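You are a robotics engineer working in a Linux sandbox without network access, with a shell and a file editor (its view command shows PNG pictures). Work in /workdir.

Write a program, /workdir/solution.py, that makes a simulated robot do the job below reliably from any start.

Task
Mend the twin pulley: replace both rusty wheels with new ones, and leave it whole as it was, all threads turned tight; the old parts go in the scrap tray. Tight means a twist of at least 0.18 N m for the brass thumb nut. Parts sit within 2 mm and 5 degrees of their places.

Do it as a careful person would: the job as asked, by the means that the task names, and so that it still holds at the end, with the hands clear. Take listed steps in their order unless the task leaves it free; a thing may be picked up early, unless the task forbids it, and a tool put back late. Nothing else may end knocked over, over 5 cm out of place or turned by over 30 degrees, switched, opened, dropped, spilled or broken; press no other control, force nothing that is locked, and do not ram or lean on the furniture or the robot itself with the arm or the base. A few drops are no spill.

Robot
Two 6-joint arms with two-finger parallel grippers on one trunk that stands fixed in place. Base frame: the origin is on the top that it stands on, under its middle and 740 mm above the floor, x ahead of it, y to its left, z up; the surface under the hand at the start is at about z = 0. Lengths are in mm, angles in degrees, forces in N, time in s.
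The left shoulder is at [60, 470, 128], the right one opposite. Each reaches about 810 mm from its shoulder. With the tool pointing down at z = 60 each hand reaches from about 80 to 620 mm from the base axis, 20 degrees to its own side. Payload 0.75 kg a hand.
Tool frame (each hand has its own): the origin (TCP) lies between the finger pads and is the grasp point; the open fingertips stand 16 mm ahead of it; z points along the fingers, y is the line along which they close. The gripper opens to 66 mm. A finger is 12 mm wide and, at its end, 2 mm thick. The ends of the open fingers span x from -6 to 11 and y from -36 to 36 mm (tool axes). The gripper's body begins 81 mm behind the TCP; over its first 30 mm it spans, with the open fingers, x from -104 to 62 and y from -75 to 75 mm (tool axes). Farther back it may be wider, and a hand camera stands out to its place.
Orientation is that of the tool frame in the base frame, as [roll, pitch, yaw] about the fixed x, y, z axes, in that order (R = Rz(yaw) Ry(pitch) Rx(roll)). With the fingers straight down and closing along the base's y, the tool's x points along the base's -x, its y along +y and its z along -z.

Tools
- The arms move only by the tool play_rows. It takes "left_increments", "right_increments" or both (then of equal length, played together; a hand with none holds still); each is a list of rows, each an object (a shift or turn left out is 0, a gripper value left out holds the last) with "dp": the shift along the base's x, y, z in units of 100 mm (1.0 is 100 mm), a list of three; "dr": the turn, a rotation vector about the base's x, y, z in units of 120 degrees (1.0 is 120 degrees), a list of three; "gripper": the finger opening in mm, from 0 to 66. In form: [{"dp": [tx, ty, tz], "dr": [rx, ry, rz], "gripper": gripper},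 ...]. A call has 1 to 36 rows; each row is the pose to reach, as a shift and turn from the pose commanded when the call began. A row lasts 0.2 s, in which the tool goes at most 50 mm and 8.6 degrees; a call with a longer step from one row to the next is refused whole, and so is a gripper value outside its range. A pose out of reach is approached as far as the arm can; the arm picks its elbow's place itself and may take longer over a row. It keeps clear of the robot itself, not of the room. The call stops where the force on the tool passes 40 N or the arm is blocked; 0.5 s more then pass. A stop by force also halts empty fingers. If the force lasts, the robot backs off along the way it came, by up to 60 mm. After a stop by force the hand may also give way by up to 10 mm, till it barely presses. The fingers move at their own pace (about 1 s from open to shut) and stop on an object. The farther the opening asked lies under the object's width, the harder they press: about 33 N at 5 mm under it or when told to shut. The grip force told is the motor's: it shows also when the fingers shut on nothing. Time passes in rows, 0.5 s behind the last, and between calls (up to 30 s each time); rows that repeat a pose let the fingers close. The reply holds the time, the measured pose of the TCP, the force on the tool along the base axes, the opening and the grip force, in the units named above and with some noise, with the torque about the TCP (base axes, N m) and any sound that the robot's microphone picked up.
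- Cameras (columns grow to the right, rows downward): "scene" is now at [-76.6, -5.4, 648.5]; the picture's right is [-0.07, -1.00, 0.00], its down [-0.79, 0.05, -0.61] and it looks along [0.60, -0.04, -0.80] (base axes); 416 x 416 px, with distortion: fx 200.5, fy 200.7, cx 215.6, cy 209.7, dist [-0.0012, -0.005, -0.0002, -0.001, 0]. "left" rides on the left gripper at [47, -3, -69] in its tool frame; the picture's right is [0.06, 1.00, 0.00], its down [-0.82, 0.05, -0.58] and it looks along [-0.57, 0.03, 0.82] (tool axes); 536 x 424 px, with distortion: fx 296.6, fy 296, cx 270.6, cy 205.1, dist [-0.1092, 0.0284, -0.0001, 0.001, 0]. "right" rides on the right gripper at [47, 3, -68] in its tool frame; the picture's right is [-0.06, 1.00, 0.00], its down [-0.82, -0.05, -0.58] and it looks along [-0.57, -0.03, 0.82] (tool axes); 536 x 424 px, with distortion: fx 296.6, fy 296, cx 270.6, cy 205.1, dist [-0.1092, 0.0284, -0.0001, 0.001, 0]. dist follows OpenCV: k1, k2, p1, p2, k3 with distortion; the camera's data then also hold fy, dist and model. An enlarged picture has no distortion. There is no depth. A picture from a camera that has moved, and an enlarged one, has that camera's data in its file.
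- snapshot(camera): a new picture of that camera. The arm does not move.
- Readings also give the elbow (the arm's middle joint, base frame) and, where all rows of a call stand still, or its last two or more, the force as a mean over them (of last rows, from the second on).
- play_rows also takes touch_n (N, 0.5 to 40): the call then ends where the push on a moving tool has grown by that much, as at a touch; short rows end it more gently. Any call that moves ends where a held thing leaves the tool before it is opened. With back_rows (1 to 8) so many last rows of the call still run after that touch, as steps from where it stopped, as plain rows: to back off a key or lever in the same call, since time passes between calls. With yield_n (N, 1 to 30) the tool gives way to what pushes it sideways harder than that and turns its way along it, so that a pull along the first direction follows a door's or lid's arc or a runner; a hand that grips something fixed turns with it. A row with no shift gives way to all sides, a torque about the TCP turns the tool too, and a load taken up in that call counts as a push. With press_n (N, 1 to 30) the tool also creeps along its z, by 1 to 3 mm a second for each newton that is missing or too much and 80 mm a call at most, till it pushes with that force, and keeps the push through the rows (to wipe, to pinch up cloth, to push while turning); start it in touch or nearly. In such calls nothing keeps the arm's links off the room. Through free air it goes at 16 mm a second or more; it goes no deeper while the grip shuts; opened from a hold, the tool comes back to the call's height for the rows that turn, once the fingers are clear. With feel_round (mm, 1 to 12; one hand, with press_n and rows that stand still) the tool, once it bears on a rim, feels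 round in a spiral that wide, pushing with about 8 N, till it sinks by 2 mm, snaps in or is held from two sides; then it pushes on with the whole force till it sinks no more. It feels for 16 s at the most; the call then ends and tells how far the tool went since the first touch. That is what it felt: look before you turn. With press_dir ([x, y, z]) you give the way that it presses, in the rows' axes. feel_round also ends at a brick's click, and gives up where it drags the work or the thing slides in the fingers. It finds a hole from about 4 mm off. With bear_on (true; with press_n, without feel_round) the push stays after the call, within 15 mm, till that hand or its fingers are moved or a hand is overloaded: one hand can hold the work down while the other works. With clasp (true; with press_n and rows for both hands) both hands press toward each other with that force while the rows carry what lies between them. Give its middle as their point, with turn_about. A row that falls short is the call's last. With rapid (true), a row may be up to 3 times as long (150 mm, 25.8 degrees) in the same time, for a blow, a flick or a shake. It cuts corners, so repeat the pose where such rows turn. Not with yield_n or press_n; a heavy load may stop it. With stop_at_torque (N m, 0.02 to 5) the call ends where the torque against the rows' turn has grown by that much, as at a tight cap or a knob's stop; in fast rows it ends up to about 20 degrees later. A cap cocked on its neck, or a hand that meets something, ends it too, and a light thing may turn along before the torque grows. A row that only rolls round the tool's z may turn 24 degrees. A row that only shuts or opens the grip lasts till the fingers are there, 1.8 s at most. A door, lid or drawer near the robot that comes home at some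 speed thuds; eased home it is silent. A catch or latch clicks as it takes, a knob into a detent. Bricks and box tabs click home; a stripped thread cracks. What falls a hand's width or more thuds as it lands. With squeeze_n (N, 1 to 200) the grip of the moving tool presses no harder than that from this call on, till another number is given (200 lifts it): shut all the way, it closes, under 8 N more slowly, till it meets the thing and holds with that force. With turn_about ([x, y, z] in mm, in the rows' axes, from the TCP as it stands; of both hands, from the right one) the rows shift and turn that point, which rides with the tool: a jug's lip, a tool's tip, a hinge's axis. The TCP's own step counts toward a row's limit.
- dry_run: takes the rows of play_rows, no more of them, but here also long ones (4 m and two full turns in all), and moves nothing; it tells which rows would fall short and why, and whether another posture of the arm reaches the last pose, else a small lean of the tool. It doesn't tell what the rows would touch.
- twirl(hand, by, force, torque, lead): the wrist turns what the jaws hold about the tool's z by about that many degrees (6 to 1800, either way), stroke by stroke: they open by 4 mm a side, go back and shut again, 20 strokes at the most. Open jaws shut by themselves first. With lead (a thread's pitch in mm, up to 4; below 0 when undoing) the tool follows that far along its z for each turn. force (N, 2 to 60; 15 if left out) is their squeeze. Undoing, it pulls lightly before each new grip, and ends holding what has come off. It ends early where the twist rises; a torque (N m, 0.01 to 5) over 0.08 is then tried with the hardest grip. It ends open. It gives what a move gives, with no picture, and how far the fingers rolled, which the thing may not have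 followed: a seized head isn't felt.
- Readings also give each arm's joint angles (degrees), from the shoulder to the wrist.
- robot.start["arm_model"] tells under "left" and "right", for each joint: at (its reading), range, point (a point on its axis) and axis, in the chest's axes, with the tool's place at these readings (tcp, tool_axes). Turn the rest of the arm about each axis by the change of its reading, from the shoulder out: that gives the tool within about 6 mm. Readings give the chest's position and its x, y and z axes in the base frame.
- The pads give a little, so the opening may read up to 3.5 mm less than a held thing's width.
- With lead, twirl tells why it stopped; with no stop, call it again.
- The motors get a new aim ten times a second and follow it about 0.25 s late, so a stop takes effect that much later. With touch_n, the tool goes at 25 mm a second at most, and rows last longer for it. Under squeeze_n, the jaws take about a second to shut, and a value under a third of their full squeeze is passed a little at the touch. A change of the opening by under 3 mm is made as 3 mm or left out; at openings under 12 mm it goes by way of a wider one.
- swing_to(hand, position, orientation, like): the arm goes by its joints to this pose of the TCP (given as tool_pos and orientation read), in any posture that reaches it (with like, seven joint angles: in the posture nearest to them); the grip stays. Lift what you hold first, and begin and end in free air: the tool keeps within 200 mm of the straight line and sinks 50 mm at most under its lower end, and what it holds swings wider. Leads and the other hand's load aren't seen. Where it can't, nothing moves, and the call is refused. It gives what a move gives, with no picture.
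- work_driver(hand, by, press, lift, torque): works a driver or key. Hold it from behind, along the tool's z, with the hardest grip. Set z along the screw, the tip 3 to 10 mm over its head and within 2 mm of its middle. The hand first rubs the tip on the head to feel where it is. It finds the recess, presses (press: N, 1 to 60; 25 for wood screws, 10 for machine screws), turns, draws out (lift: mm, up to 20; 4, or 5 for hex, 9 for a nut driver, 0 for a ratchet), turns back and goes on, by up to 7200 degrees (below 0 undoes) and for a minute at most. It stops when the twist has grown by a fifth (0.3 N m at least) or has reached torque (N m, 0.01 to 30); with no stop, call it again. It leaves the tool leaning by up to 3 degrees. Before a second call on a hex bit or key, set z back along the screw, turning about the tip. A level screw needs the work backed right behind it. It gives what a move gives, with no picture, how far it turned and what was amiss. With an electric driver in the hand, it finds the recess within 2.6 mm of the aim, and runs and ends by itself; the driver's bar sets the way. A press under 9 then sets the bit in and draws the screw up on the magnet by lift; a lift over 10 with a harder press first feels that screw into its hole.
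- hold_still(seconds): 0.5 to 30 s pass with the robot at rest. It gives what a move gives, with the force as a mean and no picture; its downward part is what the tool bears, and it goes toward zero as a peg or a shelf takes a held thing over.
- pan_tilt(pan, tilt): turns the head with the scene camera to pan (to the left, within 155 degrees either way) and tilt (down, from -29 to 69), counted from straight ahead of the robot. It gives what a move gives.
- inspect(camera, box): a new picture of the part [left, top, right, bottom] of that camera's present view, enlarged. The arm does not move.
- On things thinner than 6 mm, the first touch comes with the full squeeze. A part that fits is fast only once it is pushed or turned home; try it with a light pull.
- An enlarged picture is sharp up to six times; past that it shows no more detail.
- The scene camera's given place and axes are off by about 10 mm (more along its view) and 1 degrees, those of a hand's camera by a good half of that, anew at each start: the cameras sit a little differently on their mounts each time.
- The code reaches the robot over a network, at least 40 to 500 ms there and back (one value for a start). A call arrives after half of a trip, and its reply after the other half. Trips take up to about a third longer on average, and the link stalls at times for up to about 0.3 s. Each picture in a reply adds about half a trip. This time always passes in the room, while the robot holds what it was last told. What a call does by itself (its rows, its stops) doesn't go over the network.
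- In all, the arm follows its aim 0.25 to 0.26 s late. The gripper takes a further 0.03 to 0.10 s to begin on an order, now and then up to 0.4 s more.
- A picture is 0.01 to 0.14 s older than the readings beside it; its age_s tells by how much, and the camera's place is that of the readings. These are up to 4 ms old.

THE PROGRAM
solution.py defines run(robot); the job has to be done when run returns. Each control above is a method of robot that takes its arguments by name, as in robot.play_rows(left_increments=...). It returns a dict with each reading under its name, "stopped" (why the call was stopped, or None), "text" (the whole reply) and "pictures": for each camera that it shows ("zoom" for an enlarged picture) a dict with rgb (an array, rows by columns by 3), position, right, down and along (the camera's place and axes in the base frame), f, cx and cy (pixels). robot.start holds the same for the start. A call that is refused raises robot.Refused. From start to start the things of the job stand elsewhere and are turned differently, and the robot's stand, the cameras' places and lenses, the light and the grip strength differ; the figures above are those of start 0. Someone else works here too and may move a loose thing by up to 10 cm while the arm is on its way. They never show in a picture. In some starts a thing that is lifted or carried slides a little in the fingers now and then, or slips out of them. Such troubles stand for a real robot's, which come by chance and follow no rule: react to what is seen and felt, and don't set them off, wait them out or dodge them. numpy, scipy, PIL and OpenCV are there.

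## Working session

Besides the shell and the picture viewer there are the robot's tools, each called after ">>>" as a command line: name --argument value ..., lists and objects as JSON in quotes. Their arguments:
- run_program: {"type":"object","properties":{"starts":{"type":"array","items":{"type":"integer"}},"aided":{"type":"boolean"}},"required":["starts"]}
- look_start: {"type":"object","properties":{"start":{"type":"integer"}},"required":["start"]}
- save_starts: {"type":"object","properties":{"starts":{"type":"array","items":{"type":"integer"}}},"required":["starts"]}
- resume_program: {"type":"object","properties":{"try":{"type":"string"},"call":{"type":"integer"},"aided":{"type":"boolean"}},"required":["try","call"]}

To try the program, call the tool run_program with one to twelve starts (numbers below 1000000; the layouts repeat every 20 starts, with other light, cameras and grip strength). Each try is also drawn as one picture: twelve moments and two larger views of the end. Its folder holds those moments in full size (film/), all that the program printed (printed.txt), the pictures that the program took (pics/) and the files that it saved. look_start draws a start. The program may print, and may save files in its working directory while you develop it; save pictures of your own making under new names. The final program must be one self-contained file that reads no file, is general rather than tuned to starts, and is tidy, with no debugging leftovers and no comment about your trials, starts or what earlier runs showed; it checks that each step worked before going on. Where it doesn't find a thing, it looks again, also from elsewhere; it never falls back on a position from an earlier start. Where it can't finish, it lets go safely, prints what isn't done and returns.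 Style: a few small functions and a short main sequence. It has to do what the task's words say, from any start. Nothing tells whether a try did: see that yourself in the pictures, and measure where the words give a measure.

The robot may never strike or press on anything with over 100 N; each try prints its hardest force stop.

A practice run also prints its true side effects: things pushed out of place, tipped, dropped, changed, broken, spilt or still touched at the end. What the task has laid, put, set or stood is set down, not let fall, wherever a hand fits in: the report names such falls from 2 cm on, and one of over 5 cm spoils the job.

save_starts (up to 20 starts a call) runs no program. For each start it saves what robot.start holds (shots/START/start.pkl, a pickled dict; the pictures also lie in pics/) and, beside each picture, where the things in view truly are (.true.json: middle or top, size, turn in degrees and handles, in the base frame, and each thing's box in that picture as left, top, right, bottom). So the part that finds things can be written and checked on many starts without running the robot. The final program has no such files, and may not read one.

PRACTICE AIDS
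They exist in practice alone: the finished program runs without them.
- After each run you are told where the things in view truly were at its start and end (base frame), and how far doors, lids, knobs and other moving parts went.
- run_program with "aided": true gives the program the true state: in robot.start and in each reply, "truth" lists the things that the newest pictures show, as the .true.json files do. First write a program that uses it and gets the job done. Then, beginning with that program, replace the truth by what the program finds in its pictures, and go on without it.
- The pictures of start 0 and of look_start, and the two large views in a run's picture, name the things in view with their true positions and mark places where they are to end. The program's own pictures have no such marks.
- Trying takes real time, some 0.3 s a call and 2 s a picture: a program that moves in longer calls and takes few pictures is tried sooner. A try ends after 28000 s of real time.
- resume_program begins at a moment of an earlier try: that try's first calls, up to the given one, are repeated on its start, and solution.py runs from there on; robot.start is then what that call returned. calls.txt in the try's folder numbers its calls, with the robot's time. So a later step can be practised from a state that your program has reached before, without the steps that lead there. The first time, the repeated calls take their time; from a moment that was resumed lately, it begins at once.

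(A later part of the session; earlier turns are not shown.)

View /workdir/dev/scenes0.png

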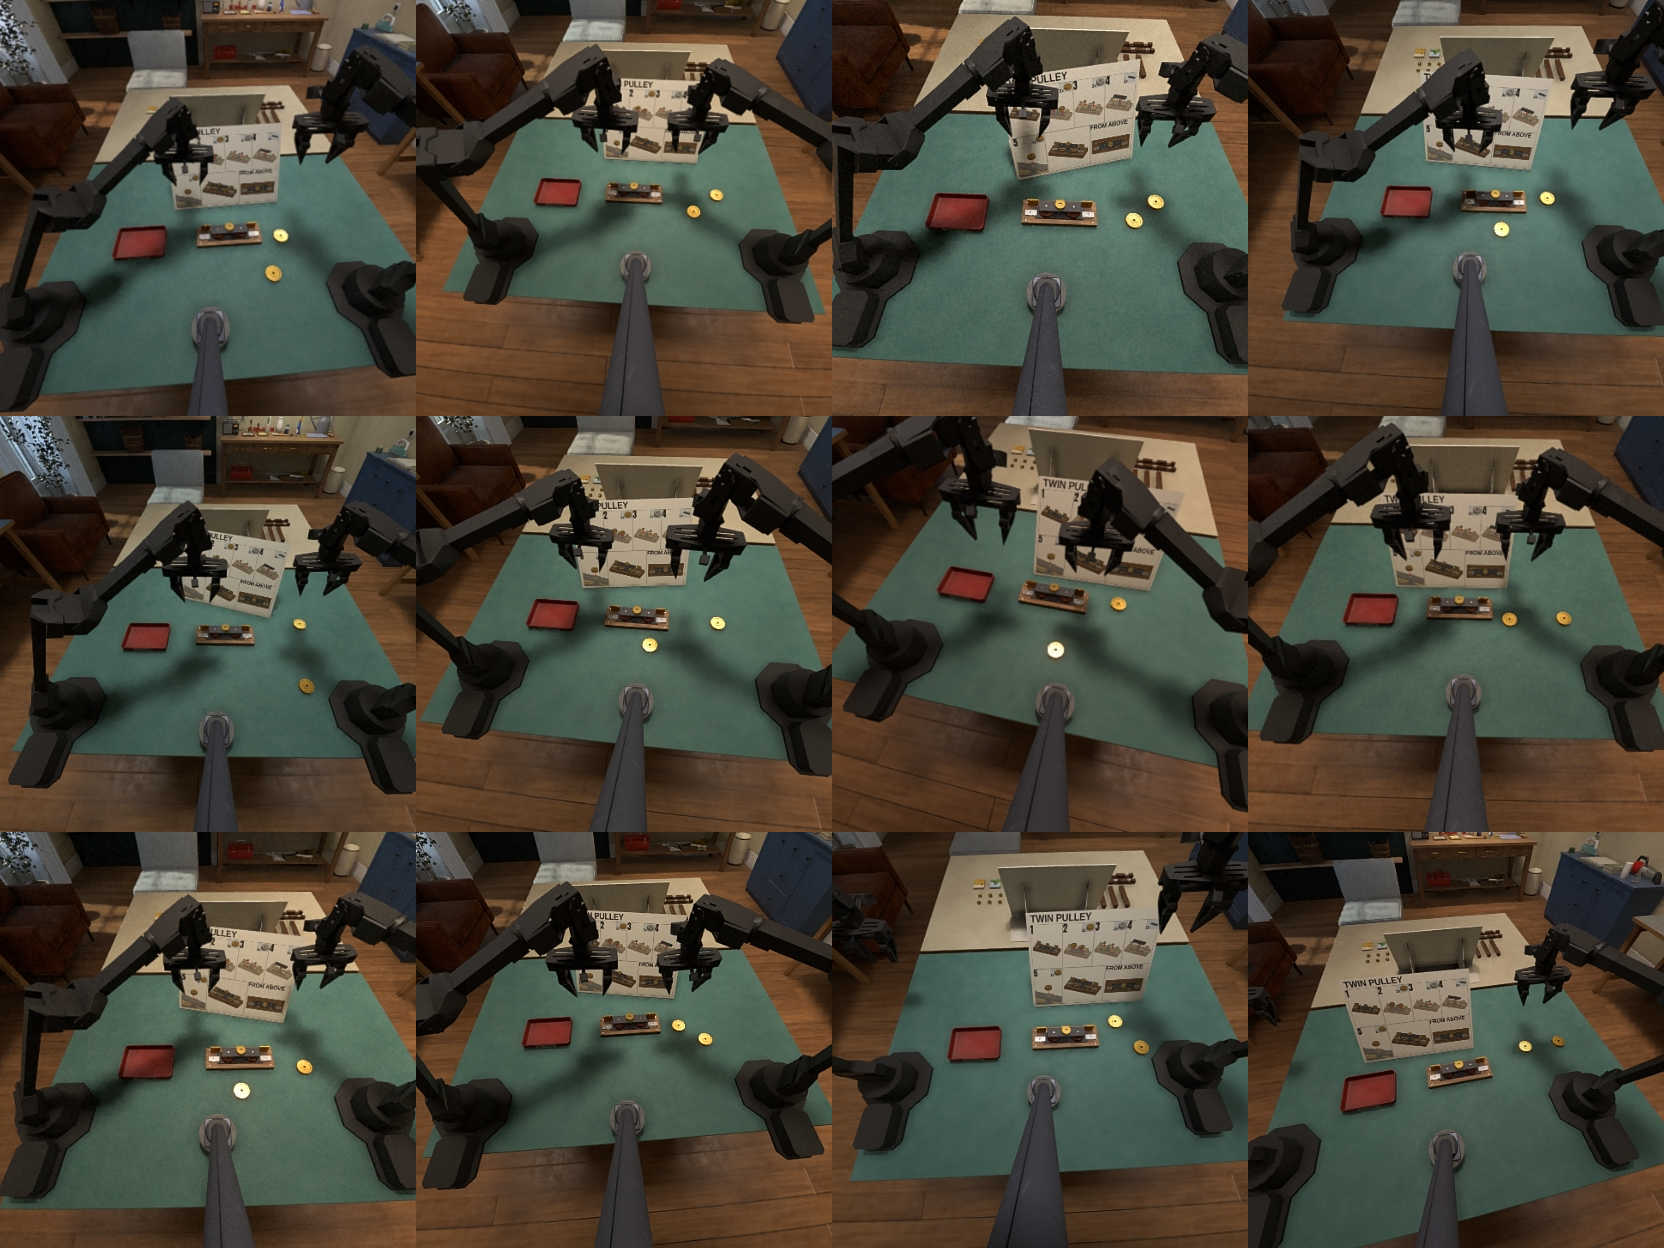

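View /workdir/dev/scenes1.png

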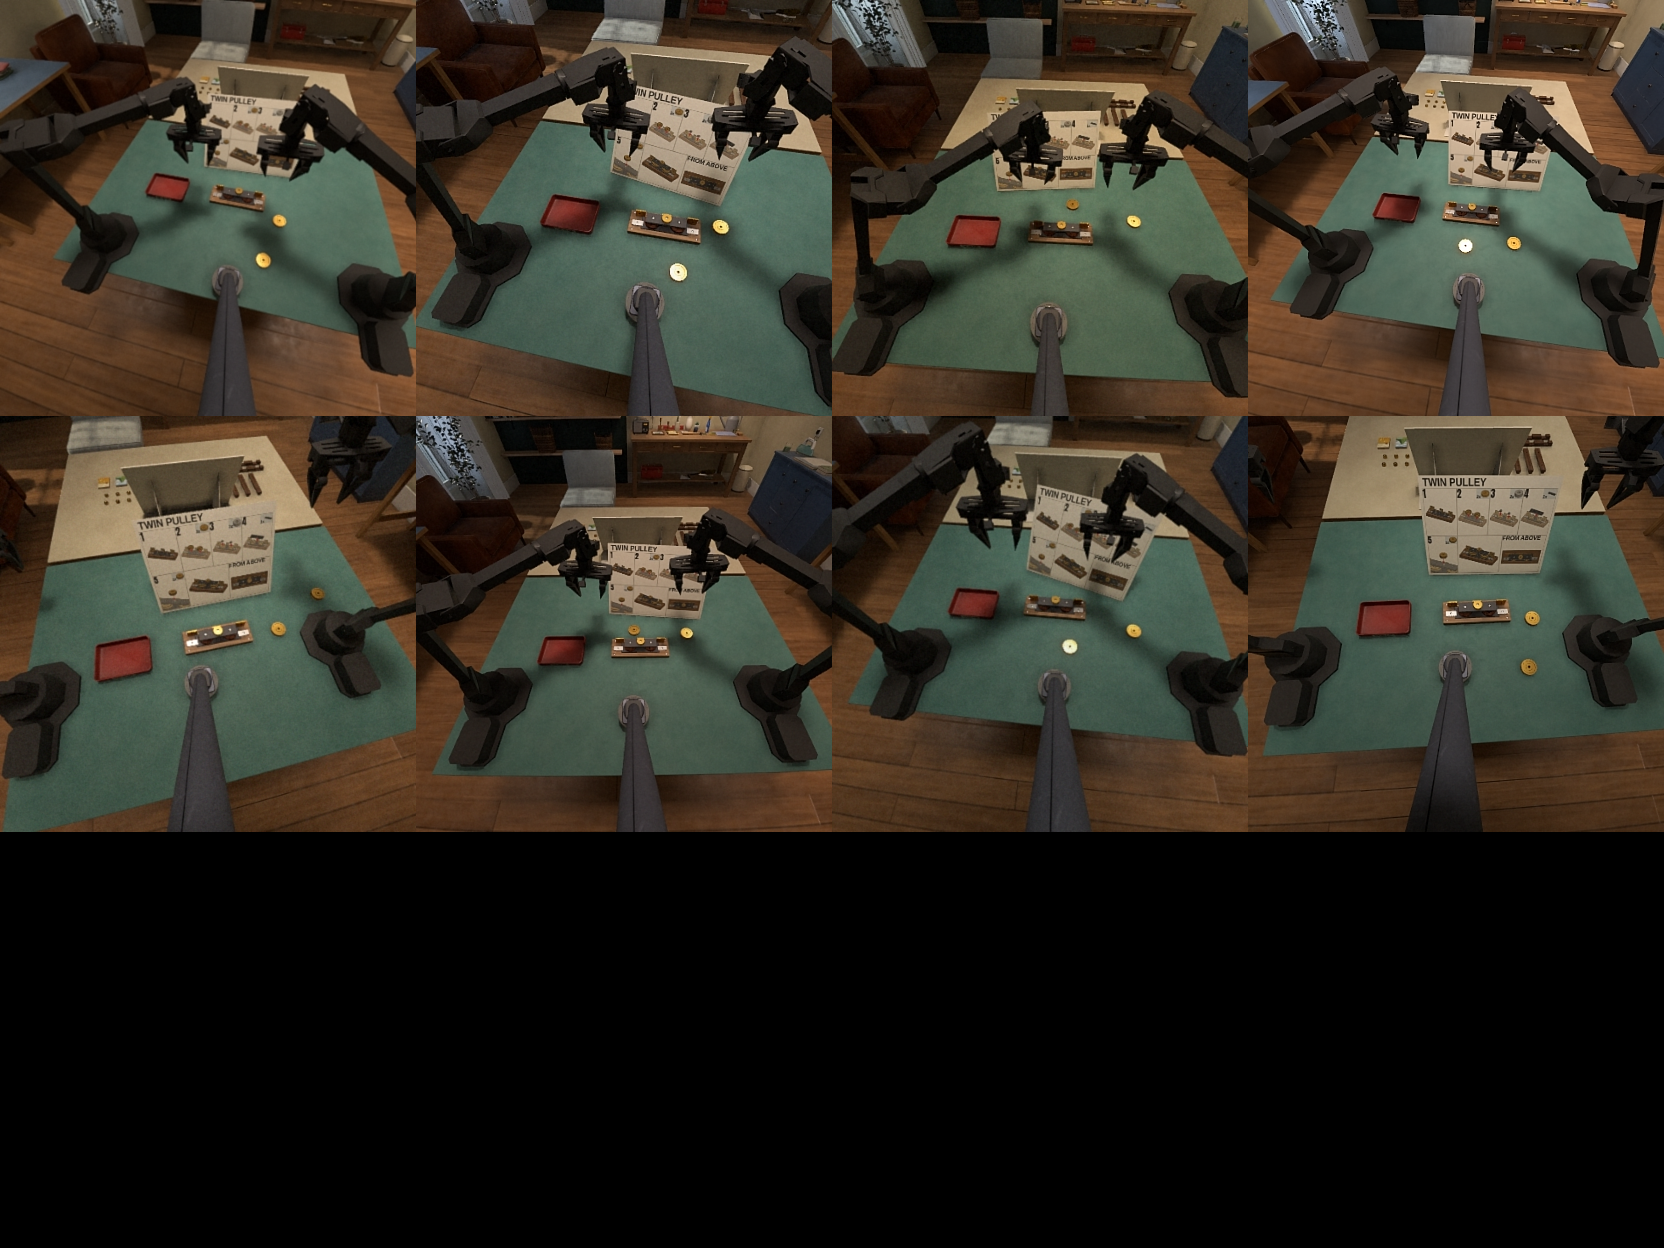

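```bash
cd /workdir; cat > solution.py <<'EOF'
import numpy as np
def run(robot):
    for box in ([193,72,265,130],[255,72,328,130],[193,120,265,178],[255,120,328,178],[195,175,275,225]):
        r=robot.inspect(camera="scene",box=box)
        print(r["text"]); p=r["pictures"]["zoom"]; print({k:(v if k!='rgb' else v.shape) for k,v in p.items()})
    print([m for m in dir(robot) if not m.startswith('_')])
EOF
```

```text
(no output)
```

>>> run_program --starts '[10]' --aided true

```text
start 10: the program ran to its end; ended at 1 s after 5 calls; force stops 0; side effects: none; picture: runs/002_start10/film.png
truly, at the start (base frame, mm): new wheel middle [142.0, -340.0, 6.0], turned -57.0 degrees; new wheel middle [247.0, -269.0, 6.0], turned 62.0 degrees; pulley cover plate middle [190.0, -80.0, 53.0], turned -90.0 degrees; brass thumb nut middle [190.0, -80.0, 64.0], turned -90.0 degrees; rusty wheel middle [190.0, -40.0, 34.0], turned -90.0 degrees; rusty wheel middle [190.0, -120.0, 34.0], turned -90.0 degrees; scrap tray top [180.0, 230.0, 4.0], turned -90.0 degrees; leaflet middle [430.0, -180.0, 133.0], turned -89.0 degrees; scrap tray middle [180.0, 230.0, 14.0], turned -90.0 degrees
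truly, at the end (base frame, mm): new wheel middle [142.0, -340.0, 6.0], turned -57.0 degrees; new wheel middle [247.0, -269.0, 6.0], turned 62.0 degrees; pulley cover plate middle [190.0, -80.0, 53.0], turned -90.0 degrees; brass thumb nut middle [190.0, -80.0, 64.0], turned -90.0 degrees; rusty wheel middle [190.0, -40.0, 34.0], turned -90.0 degrees; rusty wheel middle [190.0, -120.0, 34.0], turned -90.0 degrees; scrap tray top [180.0, 230.0, 4.0], turned -90.0 degrees; leaflet middle [430.0, -180.0, 133.0], turned -89.0 degrees; scrap tray middle [180.0, 230.0, 14.0], turned -90.0 degrees
5.76 times; it has an f, cx and cy of its own
{'position': array([-95.4,  -3.3, 630.5]), 'right': array([-0.051 , -0.9987,  0.    ]), 'down': array([-0.9164,  0.0468, -0.3975]), 'along': array([ 0.3969, -0.0203, -0.9176]), 'f': 1116.7, 'cx': 130.0, 'cy': 834.4, 'age_s': 0.018, 'rgb': (416, 416, 3)}
5.64 times; it has an f, cx and cy of its own
{'position': array([-95.4,  -3.3, 630.5]), 'right': array([-0.051 , -0.9987,  0.    ]), 'down': array([-0.9164,  0.0468, -0.3975]), 'along': array([ 0.3969, -0.0203, -0.9176]), 'f': 1094.6, 'cx': -222.7, 'cy': 823.2, 'age_s': 0.031, 'rgb': (416, 416, 3)}
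5.77 times; it has an f, cx and cy of its own
{'position': array([-95.4,  -3.3, 630.5]), 'right': array([-0.051 , -0.9987,  0.    ]), 'down': array([-0.9164,  0.0468, -0.3975]), 'along': array([ 0.3969, -0.0203, -0.9176]), 'f': 1119.4, 'cx': 130.3, 'cy': 558.2, 'age_s': 0.046, 'rgb': (416, 416, 3)}
5.66 times; it has an f, cx and cy of its own
{'position': array([-95.4,  -3.3, 630.5]), 'right': array([-0.051 , -0.9987,  0.    ]), 'down': array([-0.9164,  0.0468, -0.3975]), 'along': array([ 0.3969, -0.0203, -0.9176]), 'f': 1098.4, 'cx': -223.5, 'cy': 552.4, 'age_s': 0.015, 'rgb': (416, 416, 3)}
5.19 times; it has an f, cx and cy of its own
{'position': array([-95.4,  -3.3, 630.5]), 'right': array([-0.051 , -0.9987,  0.    ]), 'down': array([-0.9164,  0.0468, -0.3975]), 'along': array([ 0.3969, -0.0203, -0.9176]), 'f': 1007.7, 'cx': 107.0, 'cy': 258.3, 'age_s': 0.041, 'rgb': (416, 416, 3)}
['Refused', 'start']
```

```bash
cd /workdir; ls -R runs/002_start10; cat runs/002_start10/calls.txt; cat > dev/mont.py <<'EOF'
import sys
from PIL import Image, ImageDraw
import os
def mont(out,files,cols=3,scale=1.0):
    ims=[Image.open(f).convert('RGB') for f in files]
    ims=[im.resize((int(im.width*scale),int(im.height*scale)),Image.LANCZOS) for im in ims]
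    w=max(i.width for i in ims);h=max(i.height for i in ims)
    rows=(len(ims)+cols-1)//cols
    W=Image.new('RGB',(w*cols,h*rows))
    for k,im in enumerate(ims):
        ImageDraw.Draw(im).text((3,3),os.path.basename(files[k]),fill=(255,255,0))
        W.paste(im,((k%cols)*w,(k//cols)*h))
    W.save(out)
if __name__=='__main__':
    mont(sys.argv[1],sys.argv[4:],int(sys.argv[2]),float(sys.argv[3]))
EOF
python3 dev/mont.py dev/m.png 2 1.7 $(ls runs/002_start10/pics/*zoom*.png | head -4); python3 dev/mont.py dev/m2.png 1 2 $(ls runs/002_start10/pics/*zoom*.png | tail -1)
```

```text
runs/002_start10:
calls.txt
film
film.png
pics
printed.txt
solution.py

runs/002_start10/film:
00_0s.png
01_0s.png
02_0s.png
03_0s.png
04_0s.png
05_0s.png
06_1s.png
07_1s.png
08_1s.png
09_1s.png
10_1s.png
11_1s.png

runs/002_start10/pics:
000_left.json
000_left.png
000_right.json
000_right.png
000_scene.json
000_scene.png
001_zoom.json
001_zoom.png
002_zoom.json
002_zoom.png
003_zoom.json
003_zoom.png
004_zoom.json
004_zoom.png
005_zoom.json
005_zoom.png
1 0.1 s inspect
2 0.4 s inspect
3 0.6 s inspect
4 0.9 s inspect
5 1.2 s inspect
```

View /workdir/dev/m.png

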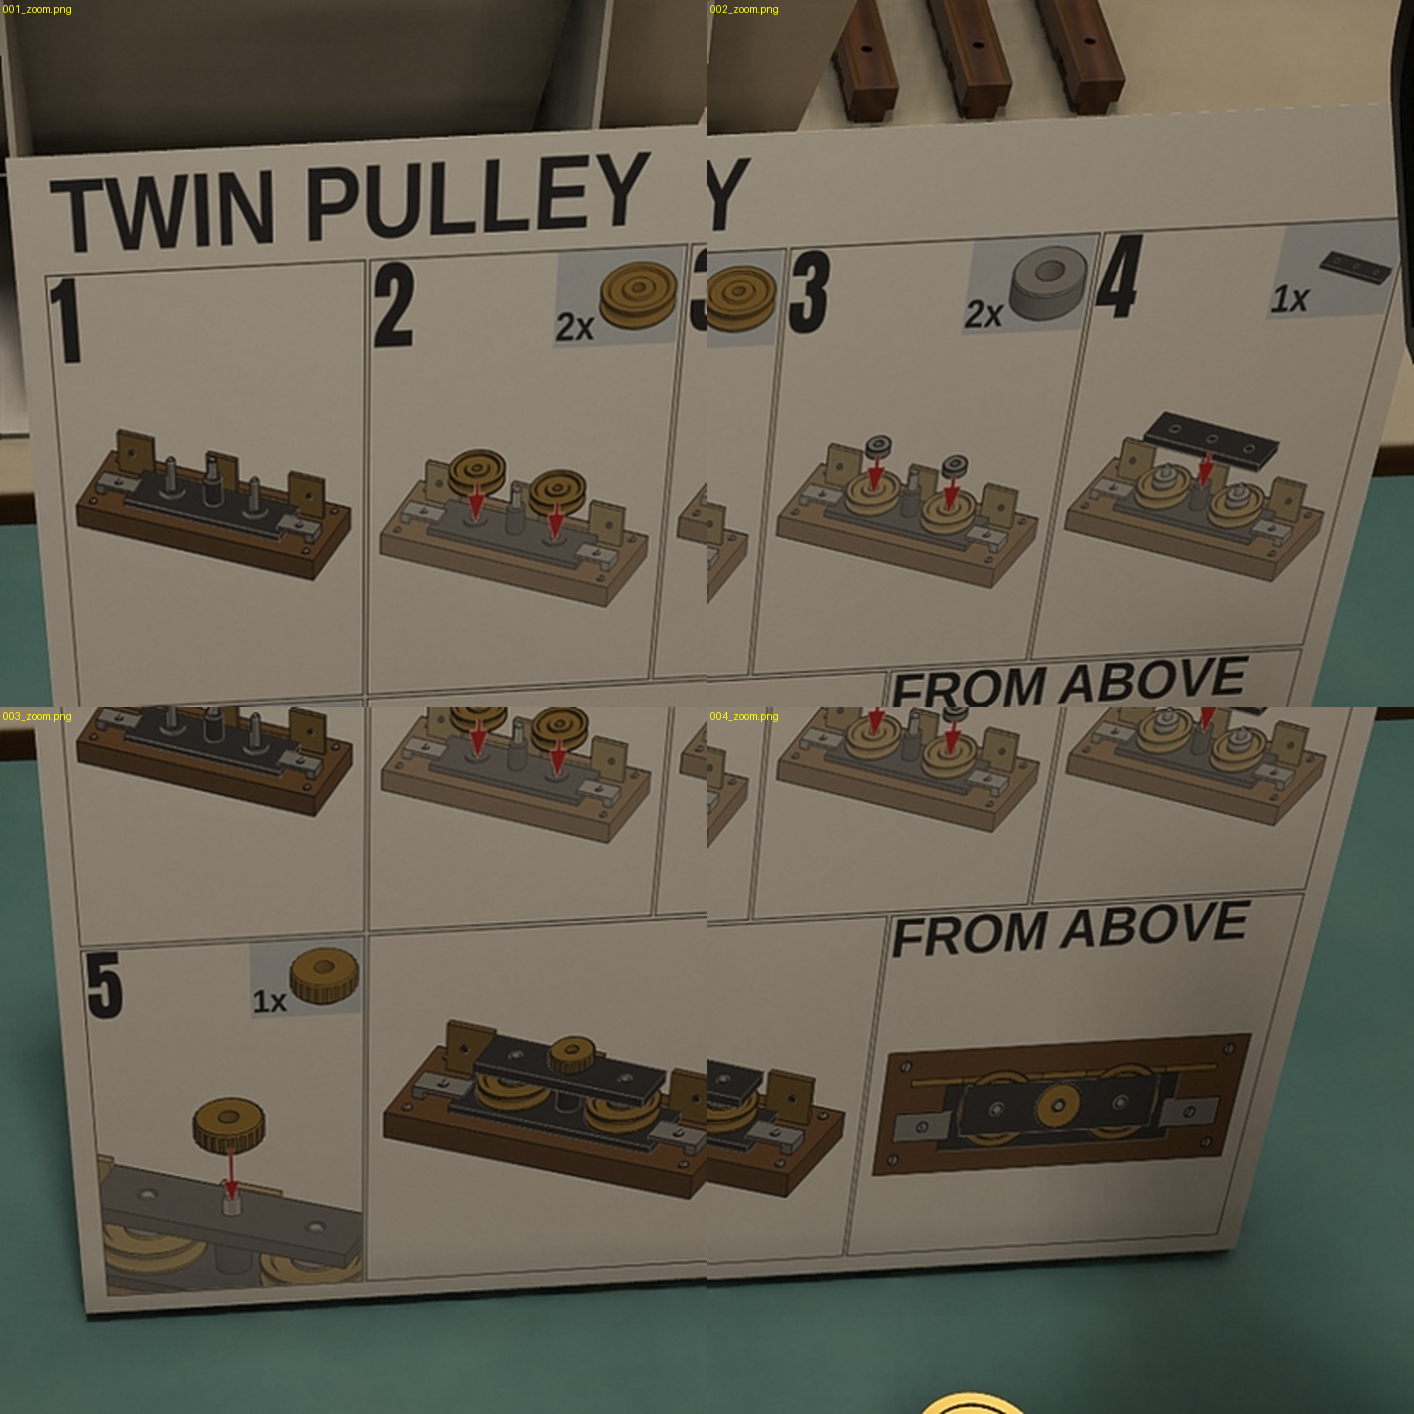

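View /workdir/dev/m2.png

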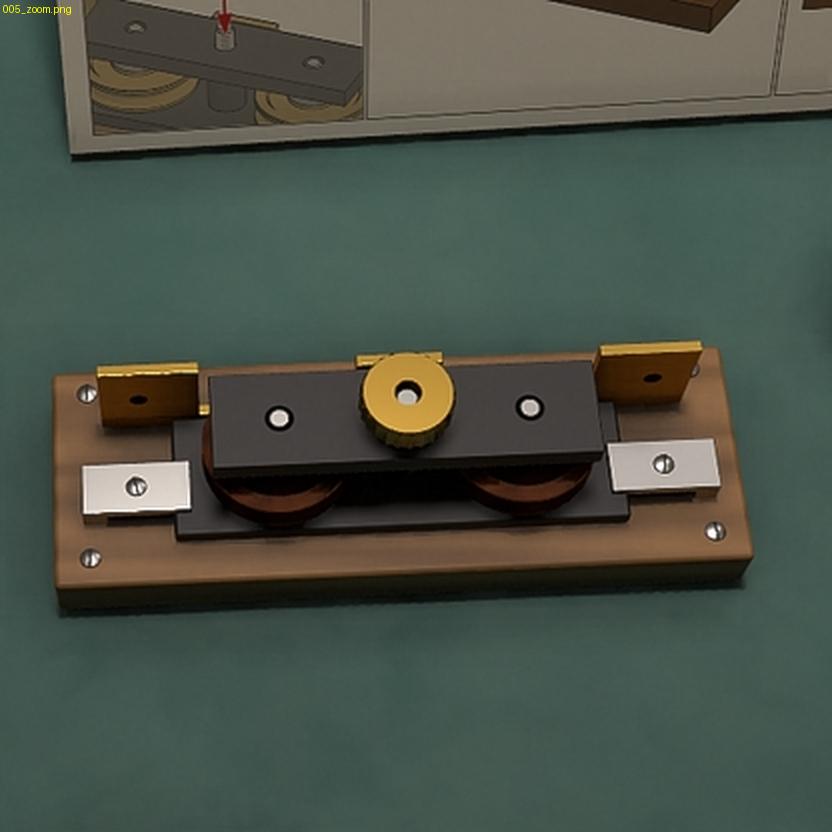

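```bash
cd /workdir; cat > solution.py <<'EOF'
import numpy as np, time
from scipy.spatial.transform import Rotation as Ro
DOWN=np.diag([-1.,1,-1])
def run(robot):
    st={'r':robot.start}
    cmd={h:[np.array(robot.start[h+'_tool_pos']),Ro.from_euler('xyz',robot.start[h+'_orientation'],degrees=True).as_matrix()] for h in('left','right')}
    def move(h,p,R=DOWN,g=None,hold=0,**k):
        d=np.array(p,float)-cmd[h][0]; w=Ro.from_matrix(R@cmd[h][1].T).as_rotvec(degrees=True)
        n=int(max(1,np.ceil(np.linalg.norm(d)/30),np.ceil(np.linalg.norm(w)/8)))
        rows=[{'dp':list(d*(i+1)/n/100),'dr':list(w*(i+1)/n/120)} for i in range(n)]
        rows+=[dict(rows[-1]) for _ in range(hold)]
        if g is not None:
            for r in rows: r['gripper']=g
        t=time.time()
        r=robot.play_rows(**{h+'_increments':rows},**k)
        cmd[h]=[np.array(p,float),R]
        print('move',h,p,'->',r[h+'_tool_pos'],r[h+'_orientation'],r[h+'_force'],r['t'],list(r.get('pictures',{})),time.time()-t)
        st['r']=r
        return r
    r=move('left',[300,300,250]); print(r['text']); print(r.keys())
    r=move('right',[290,-80,150]); print(r['text'])
    t=time.time(); r=robot.snapshot(camera='right'); print(r['text'],time.time()-t)
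    r=move('right',[290,-80,150],hold=3)
    r=move('right',[290,-80,110],hold=3)
    r=robot.snapshot(camera='right')
    r=robot.inspect(camera='right',box=[150,50,400,250]); print(r['text'])
    r=robot.inspect(camera='scene',box=[195,180,275,260])
    for dx in (1,2,3,4,5,4,3,2,1,0,-1,-2):
        r=move('right',[290+dx,-80,110])
    for dx in (1,2,3,4,5,4,3,2,1,0,-1,-2):
        r=move('right',[290,-80+dx,110])
    for dx in (1,2,3,4,5,4,3,2,1,0,-1,-2):
        r=move('right',[290,-80,110+dx])
    r=move('right',[290,-80,110],g=30)
    r=robot.snapshot(camera='right')
    r=move('right',[290,-80,110],g=0)
    r=robot.snapshot(camera='right')
    print(r['text'], r.get('truth'))
EOF
```

```text
(no output)
```

>>> run_program --starts '[0]' --aided true

```text
start 0: the program ran to its end; ended at 48 s after 48 calls; force stops 0; side effects: none; picture: runs/003_start0/film.png
truly, at the start (base frame, mm): new wheel middle [276.0, -268.0, 6.0], turned -166.0 degrees; new wheel middle [141.0, -208.0, 6.0], turned -126.0 degrees; pulley cover plate middle [290.0, -80.0, 53.0], turned -90.0 degrees; brass thumb nut middle [290.0, -80.0, 64.0], turned -90.0 degrees; rusty wheel middle [290.0, -40.0, 34.0], turned -90.0 degrees; rusty wheel middle [290.0, -120.0, 34.0], turned -90.0 degrees; scrap tray top [280.0, 230.0, 4.0], turned -90.0 degrees; leaflet middle [529.0, -85.0, 133.0], turned -88.0 degrees; scrap tray middle [280.0, 230.0, 14.0], turned -90.0 degrees
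truly, at the end (base frame, mm): new wheel middle [276.0, -268.0, 6.0], turned -166.0 degrees; new wheel middle [141.0, -208.0, 6.0], turned -126.0 degrees; pulley cover plate middle [290.0, -80.0, 53.0], turned -90.0 degrees; brass thumb nut middle [290.0, -80.0, 64.0], turned -90.0 degrees; rusty wheel middle [290.0, -40.0, 34.0], turned -90.0 degrees; rusty wheel middle [290.0, -120.0, 34.0], turned -90.0 degrees; scrap tray top [280.0, 230.0, 4.0], turned -90.0 degrees; leaflet middle [529.0, -85.0, 133.0], turned -88.0 degrees; scrap tray middle [280.0, 230.0, 14.0], turned -90.0 degrees
, -80, 114] -> [286.4, -85.1, 102.4] [-178.6, -0.3, -179.9] [0.3, -0.9, -2.6] 37.0 [] 0.8270168304443359
move right [290, -80, 115] -> [286.6, -85.0, 103.2] [-178.6, -0.3, -179.9] [-1.5, -0.4, -0.7] 38.0 [] 0.9629838466644287
move right [290, -80, 114] -> [286.7, -84.8, 103.5] [-178.6, -0.3, -179.9] [-0.4, -0.3, -1.1] 38.9 [] 0.9130611419677734
move right [290, -80, 113] -> [286.9, -84.6, 103.7] [-178.7, -0.2, -179.9] [0.0, 0.3, -0.4] 39.9 [] 0.8512110710144043
move right [290, -80, 112] -> [287.0, -84.2, 104.0] [-178.8, -0.2, -179.9] [-0.1, 0.4, -1.9] 40.9 [] 1.368154764175415
move right [290, -80, 111] -> [287.5, -83.6, 104.3] [-179.0, -0.1, -179.9] [0.2, 0.5, -0.4] 41.8 [] 0.8088364601135254
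move right [290, -80, 110] -> [287.8, -83.1, 104.4] [-179.1, 0.0, -179.9] [0.9, 0.7, 0.2] 42.8 [] 0.8166279792785645
move right [290, -80, 109] -> [288.0, -82.8, 104.4] [-179.2, 0.1, -179.9] [0.7, 0.4, -1.0] 43.8 [] 0.8187196254730225
move right [290, -80, 108] -> [288.4, -82.0, 104.1] [-179.5, 0.2, -179.9] [2.6, 2.4, 0.5] 44.7 [] 0.9669437408447266
move right [290, -80, 110] -> [288.0, -83.1, 103.9] [-179.2, 0.1, -179.9] [-0.2, 1.1, 0.0] 45.7 [] 0.9372599124908447
move right [290, -80, 110] -> [287.7, -83.0, 103.9] [-179.3, 0.0, -179.9] [0.8, 1.1, -0.3] 47.4 [] 1.214630126953125
taken [{'name': 'new wheel', 'centre': [276.0, -268.0, 6.0], 'size': [50.0, 50.0, 12.0], 'yaw': -166.0, 'tilt': 0, 'foot_top_z': [0.0, 12.0]}, {'name': 'new wheel', 'centre': [141.0, -208.0, 6.0], 'size': [50.0, 50.0, 12.0], 'yaw': -126.0, 'tilt': 0, 'foot_top_z': [0.0, 12.0]}, {'name': 'pulley cover plate', 'centre': [290.0, -80.0, 53.0], 'size': [124.0, 33.0, 8.0], 'yaw': -90.0, 'tilt': 0, 'foot_top_z': [49.0, 57.0]}, {'name': 'brass thumb nut', 'centre': [290.0, -80.0, 64.0], 'size': [30.0, 30.0, 14.0], 'yaw': -90.0, 'tilt': 0, 'foot_top_z': [57.0, 71.0]}, {'name': 'rusty wheel', 'centre': [290.0, -40.0, 34.0], 'size': [50.0, 50.0, 12.0], 'yaw': -90.0, 'tilt': 0, 'foot_top_z': [28.0, 40.0]}, {'name': 'rusty wheel', 'centre': [290.0, -120.0, 34.0], 'size': [50.0, 50.0, 12.0], 'yaw': -90.0, 'tilt': 0, 'foot_top_z': [28.0, 40.0]}, {'name': 'scrap tray', 'top': [280.0, 230.0, 4.0], 'size': [160.0, 110.0], 'yaw': -90.0}, {'name': 'leaflet', 'centre': [529.0, -85.0, 133.0], 'size': [420.0, 193.0, 265.0], 'yaw': -88.0, 'tilt': 0, 'foot_top_z': [0.0, 265.0]}, {'name': 'scrap tray', 'centre': [280.0, 230.0, 14.0], 'size': [170.0, 120.0, 28.0], 'yaw': -90.0, 'tilt': 0, 'foot_top_z': [0.0, 28.0]}]
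```

```bash
cd /workdir; ls runs/*start0/pics | head -30; cat runs/*start0/printed.txt | cut -c1-900
```

```text
000_left.json
000_left.png
000_right.json
000_right.png
000_scene.json
000_scene.png
004_right.json
004_right.png
007_right.json
007_right.png
008_zoom.json
008_zoom.png
009_zoom.json
009_zoom.png
054_right.json
054_right.png
056_right.json
056_right.png
move left [300, 300, 250] -> [300.0, 299.2, 255.8] [-179.4, 0.1, -179.9] [0.3, -0.9, 1.8] 2.5 [] 2.2601945400238037
t: 2.5
left_tool_pos: [300.0, 299.2, 255.8]
left_orientation: [-179.4, 0.1, -179.9]
left_force: [0.3, -0.9, 1.8]
left_ft_torque: [0.02, 0.04, 0.09]
left_grip_width: 66.0
left_gripper_force: 0.1
left_joint angles: [35.2, -12.4, 0.0, 98.2, 0.5, 93.7, 35.2]
left_elbow: [55.0, 473.9, 433.9]
right_tool_pos: [310.6, -281.7, 328.6]
right_orientation: [-179.1, -0.6, -179.9]
right_force: [0.4, 0.6, -0.1]
right_ft_torque: [-0.02, 0.01, 0.01]
right_grip_width: 66.0
right_gripper_force: 0.0
right_joint angles: [37.1, -5.0, 0.0, 76.3, -0.3, 109.8, 36.9]
right_elbow: [86.0, -450.2, 431.9]
left joints allow a turn about the tool's z of: [210.0, -140.0]
chest position: [-0.1, 0.1, 128.2]
chest axes: [[1.0, 0.0, 0.0], [0.0, 1.0, 0.0], [0.0, 0.0, 1.0]]
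head pan, tilt: [-3.7, 52.8]
dict_keys(['stopped', 'text', 't', 'left_tool_pos', 'left_orientation', 'left_force', 'left_ft_torque', 'left_grip_width', 'left_gripper_force', 'left_joint angles', 'left_elbow', 'right_tool_pos', 'right_orientation', 'right_force', 'right_ft_torque', 'right_grip_width', 'right_gripper_force', 'right_joint angles', 'right_elbow', "left joints allow a turn about the tool's z of", 'chest position', 'chest axes', 'head pan, tilt', 'truth', 'pictures'])
move right [290, -80, 150] -> [285.8, -84.4, 148.4] [-178.9, -0.1, -179.9] [-0.1, -1.9, -1.0] 5.0 [] 2.206437349319458
t: 5.0
left_tool_pos: [299.3, 299.6, 255.0]
left_orientation: [-179.4, 0.1, -180.0]
left_force: [1.4, -1.1, 0.3]
left_ft_torque: [0.01, 0.05, 0.05]
left_grip_width: 66.0
left_gripper_force: 0.1
left_joint angles: [35.1, -12.5, 0.0, 98.5, 0.5, 93.7, 35.1]
left_elbow: [54.0, 474.0, 433.9]
right_tool_pos: [285.8, -84.4, 148.4]
right_orientation: [-178.9, -0.1, -179.9]
right_force: [-0.1, -1.9, -1.0]
right_ft_torque: [0.02, 0.05, 0.01]
right_grip_width: 66.0
right_gripper_force: 0.0
right_joint angles: [59.8, 18.9, 0.0, 79.6, -0.4, 82.5, 59.7]
right_elbow: [137.0, -337.1, 393.1]
right joints allow a turn about the tool's z of: [110.0, -230.0]
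chest position: [-0.1, 0.1, 128.2]
chest axes: [[1.0, 0.0, 0.0], [0.0, 1.0, 0.0], [0.0, 0.0, 1.0]]
head pan, tilt: [-3.7, 52.8]
taken 1.9723808765411377
move right [290, -80, 150] -> [286.2, -83.6, 148.7] [-179.0, -0.1, -179.9] [-0.4, -1.7, -0.6] 7.0 [] 1.391263723373413
move right [290, -80, 110] -> [288.0, -80.6, 113.9] [-179.9, 0.4, -179.9] [0.1, 1.2, 0.9] 8.8 [] 1.4171171188354492
2.01 times; it has an f, cx and cy of its own
move right [291, -80, 110] -> [288.1, -80.7, 112.3] [-179.7, 0.4, -179.9] [0.3, 0.1, 0.8] 10.9 [] 1.060715913772583
move right [292, -80, 110] -> [288.7, -79.7, 111.2] [180.0, 0.5, -179.9] [0.3, 0.7, 0.9] 11.9 [] 1.579822063446045
move right [293, -80, 110] -> [288.8, -79.8, 110.9] [180.0, 0.5, -179.8] [0.1, 0.3, 1.0] 12.8 [] 0.8151850700378418
move right [294, -80, 110] -> [289.6, -80.4, 110.3] [-179.9, 0.5, -179.8] [-1.1, -1.4, 0.5] 13.8 [] 0.7944293022155762
move right [295, -80, 110] -> [290.1, -80.8, 110.1] [-179.9, 0.4, -179.8] [-0.1, -0.6, 0.3] 14.8 [] 0.870858907699585
move right [294, -80, 110] -> [290.1, -80.8, 109.9] [-179.9, 0.4, -179.8] [-0.3, 0.0, -0.3] 15.7 [] 0.8821299076080322
move right [293, -80, 110] -> [290.3, -80.7, 109.9] [-179.9, 0.5, -179.8] [0.3, 0.1, 0.0] 16.7 [] 0.9925456047058105
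move right [292, -80, 110] -> [290.5, -80.5, 109.7] [180.0, 0.5, -179.8] [1.8, 0.8, 1.2] 17.7 [] 1.4819509983062744
move right [291, -80, 110] -> [290.4, -80.6, 109.5] [180.0, 0.5, -179.8] [0.8, 0.9, 1.0] 18.6 [] 0.7794656753540039
move right [290, -80, 110] -> [290.1, -81.2, 109.0] [-179.9, 0.4, -179.8] [0.6, 0.8, 0.3] 19.6 [] 0.8447027206420898
move right [289, -80, 110] -> [289.7, -82.0, 107.7] [-179.7, 0.3, -179.9] [0.4, 0.4, 0.9] 20.6 [] 0.8658015727996826
move right [288, -80, 110] -> [289.1, -82.2, 107.4] [-179.7, 0.3, -180.0] [0.3, 1.6, 0.0] 21.5 [] 0.856320858001709
move right [290, -79, 110] -> [288.6, -82.4, 106.9] [-179.6, 0.3, -179.9] [-1.5, -0.6, -0.8] 22.5 [] 0.8207950592041016
move right [290, -78, 110] -> [288.1, -82.4, 106.8] [-179.5, 0.2, -179.9] [-1.6, -0.8, 0.4] 23.4 [] 1.572404146194458
move right [290, -77, 110] -> [288.2, -82.3, 106.3] [-179.4, 0.2, -179.9] [-1.1, -2.9, -0.6] 24.4 [] 0.9723236560821533
move right [290, -76, 110] -> [288.4, -82.3, 105.8] [-179.4, 0.2, -179.9] [-1.1, -2.5, -0.6] 25.4 [] 0.9253726005554199
move right [290, -75, 110] -> [288.9, -81.0, 105.3] [-179.4, 0.2, -179.9] [-1.4, -2.8, 0.7] 26.3 [] 0.9259848594665527
move right [290, -76, 110] -> [288.9, -80.8, 105.4] [-179.4, 0.2, -179.9] [-0.5, -0.3, 0.3] 27.3 [] 0.8227462768554688
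move right [290, -77, 110] -> [288.9, -80.7, 105.5] [-179.4, 0.2, -179.9] [0.5, -0.6, 0.8] 28.3 [] 0.8219904899597168
move right [290, -78, 110] -> [288.9, -80.7, 105.5] [-179.4, 0.2, -179.9] [-0.2, 0.1, 1.1] 29.2 [] 1.5484018325805664
move right [290, -79, 110] -> [288.8, -80.7, 105.4] [-179.4, 0.2, -179.9] [1.9, 2.3, 0.7] 30.2 [] 0.8558511734008789
move right [290, -80, 110] -> [288.6, -81.8, 104.0] [-179.3, 0.1, -179.9] [1.2, 3.5, -0.3] 31.2 [] 0.9052793979644775
move right [290, -81, 110] -> [287.7, -82.7, 102.3] [-179.2, 0.0, -179.9] [0.3, 2.4, -1.1] 32.2 [] 0.8663039207458496
move right [290, -82, 110] -> [287.4, -83.3, 101.5] [-179.1, 0.0, -179.9] [2.3, 3.0, 0.0] 33.1 [] 0.8920376300811768
move right [290, -80, 111] -> [287.0, -84.1, 101.8] [-178.9, -0.1, -179.9] [-0.1, 0.3, -1.7] 34.1 [] 0.9000866413116455
move right [290, -80, 112] -> [287.0, -84.1, 102.0] [-178.9, -0.1, -179.9] [0.8, 1.1, -0.6] 35.1 [] 1.3782081604003906
move right [290, -80, 113] -> [286.7, -84.6, 102.1] [-178.7, -0.2, -179.9] [0.0, -0.2, -0.8] 36.0 [] 0.8270351886749268
move right [290, -80, 114] -> [286.4, -85.1, 102.4] [-178.6, -0.3, -179.9] [0.3, -0.9, -2.6] 37.0 [] 0.8270168304443359
move right [290, -80, 115] -> [286.6, -85.0, 103.2] [-178.6, -0.3, -179.9] [-1.5, -0.4, -0.7] 38.0 [] 0.9629838466644287
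move right [290, -80, 114] -> [286.7, -84.8, 103.5] [-178.6, -0.3, -179.9] [-0.4, -0.3, -1.1] 38.9 [] 0.9130611419677734
move right [290, -80, 113] -> [286.9, -84.6, 103.7] [-178.7, -0.2, -179.9] [0.0, 0.3, -0.4] 39.9 [] 0.8512110710144043
move right [290, -80, 112] -> [287.0, -84.2, 104.0] [-178.8, -0.2, -179.9] [-0.1, 0.4, -1.9] 40.9 [] 1.368154764175415
move right [290, -80, 111] -> [287.5, -83.6, 104.3] [-179.0, -0.1, -179.9] [0.2, 0.5, -0.4] 41.8 [] 0.8088364601135254
move right [290, -80, 110] -> [287.8, -83.1, 104.4] [-179.1, 0.0, -179.9] [0.9, 0.7, 0.2] 42.8 [] 0.8166279792785645
move right [290, -80, 109] -> [288.0, -82.8, 104.4] [-179.2, 0.1, -179.9] [0.7, 0.4, -1.0] 43.8 [] 0.8187196254730225
move right [290, -80, 108] -> [288.4, -82.0, 104.1] [-179.5, 0.2, -179.9] [2.6, 2.4, 0.5] 44.7 [] 0.9669437408447266
move right [290, -80, 110] -> [288.0, -83.1, 103.9] [-179.2, 0.1, -179.9] [-0.2, 1.1, 0.0] 45.7 [] 0.9372599124908447
move right [290, -80, 110] -> [287.7, -83.0, 103.9] [-179.3, 0.0, -179.9] [0.8, 1.1, -0.3] 47.4 [] 1.214630126953125
taken [{'name': 'new wheel', 'centre': [276.0, -268.0, 6.0], 'size': [50.0, 50.0, 12.0], 'yaw': -166.0, 'tilt': 0, 'foot_top_z': [0.0, 12.0]}, {'name': 'new wheel', 'centre': [141.0, -208.0, 6.0], 'size': [50.0, 50.0, 12.0], 'yaw': -126.0, 'tilt': 0, 'foot_top_z': [0.0, 12.0]}, {'name': 'pulley cover plate', 'centre': [290.0, -80.0, 53.0], 'size': [124.0, 33.0, 8.0], 'yaw': -90.0, 'tilt': 0, 'foot_top_z': [49.0, 57.0]}, {'name': 'brass thumb nut', 'centre': [290.0, -80.0, 64.0], 'size': [30.0, 30.0, 14.0], 'yaw': -90.0, 'tilt': 0, 'foot_top_z': [57.0, 71.0]}, {'name': 'rusty wheel', 'centre': [290.0, -40.0, 34.0], 'size': [50.0, 50.0, 12.0], 'yaw': -90.0, 'tilt': 0, 'foot_top_z': [28.0, 40.0]}, {'name': 'rusty wheel', 'centre':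 [290.0, -120.0, 34.0], 'size': [50.0, 50.0, 12.0], 'yaw': -90.0, 'tilt': 0, 'foot_top_z': [28.0, 40.0]}, {'name': 'scrap tray', 'top': [280.0, 230.0, 4.0], 'size'
```

```bash
cd /workdir; P=runs/003_start0/pics; python3 dev/mont.py dev/m.png 3 1.0 $P/004_right.png $P/007_right.png $P/008_zoom.png $P/009_zoom.png $P/054_right.png $P/056_right.png; cat $P/007_right.json $P/008_zoom.json
```

```text
{"position": [240.4, -77.5, 182.9], "right": [0.0579, 0.9983, -0.0021], "down": [0.8132, -0.0461, 0.5801], "along": [0.579, -0.0354, -0.8146], "f": 296.6, "cx": 270.6, "cy": 205.1, "fy": 296.0, "dist": [-0.1092, 0.0284, -0.0001, 0.001, 0], "model": "radial", "age_s": 0.084}{"position": [240.4, -77.5, 182.8], "right": [0.058, 0.9983, -0.0023], "down": [0.8133, -0.046, 0.58], "along": [0.5789, -0.0356, -0.8147], "f": 597.3, "cx": 258.8, "cy": 328.4, "age_s": 0.098}
```

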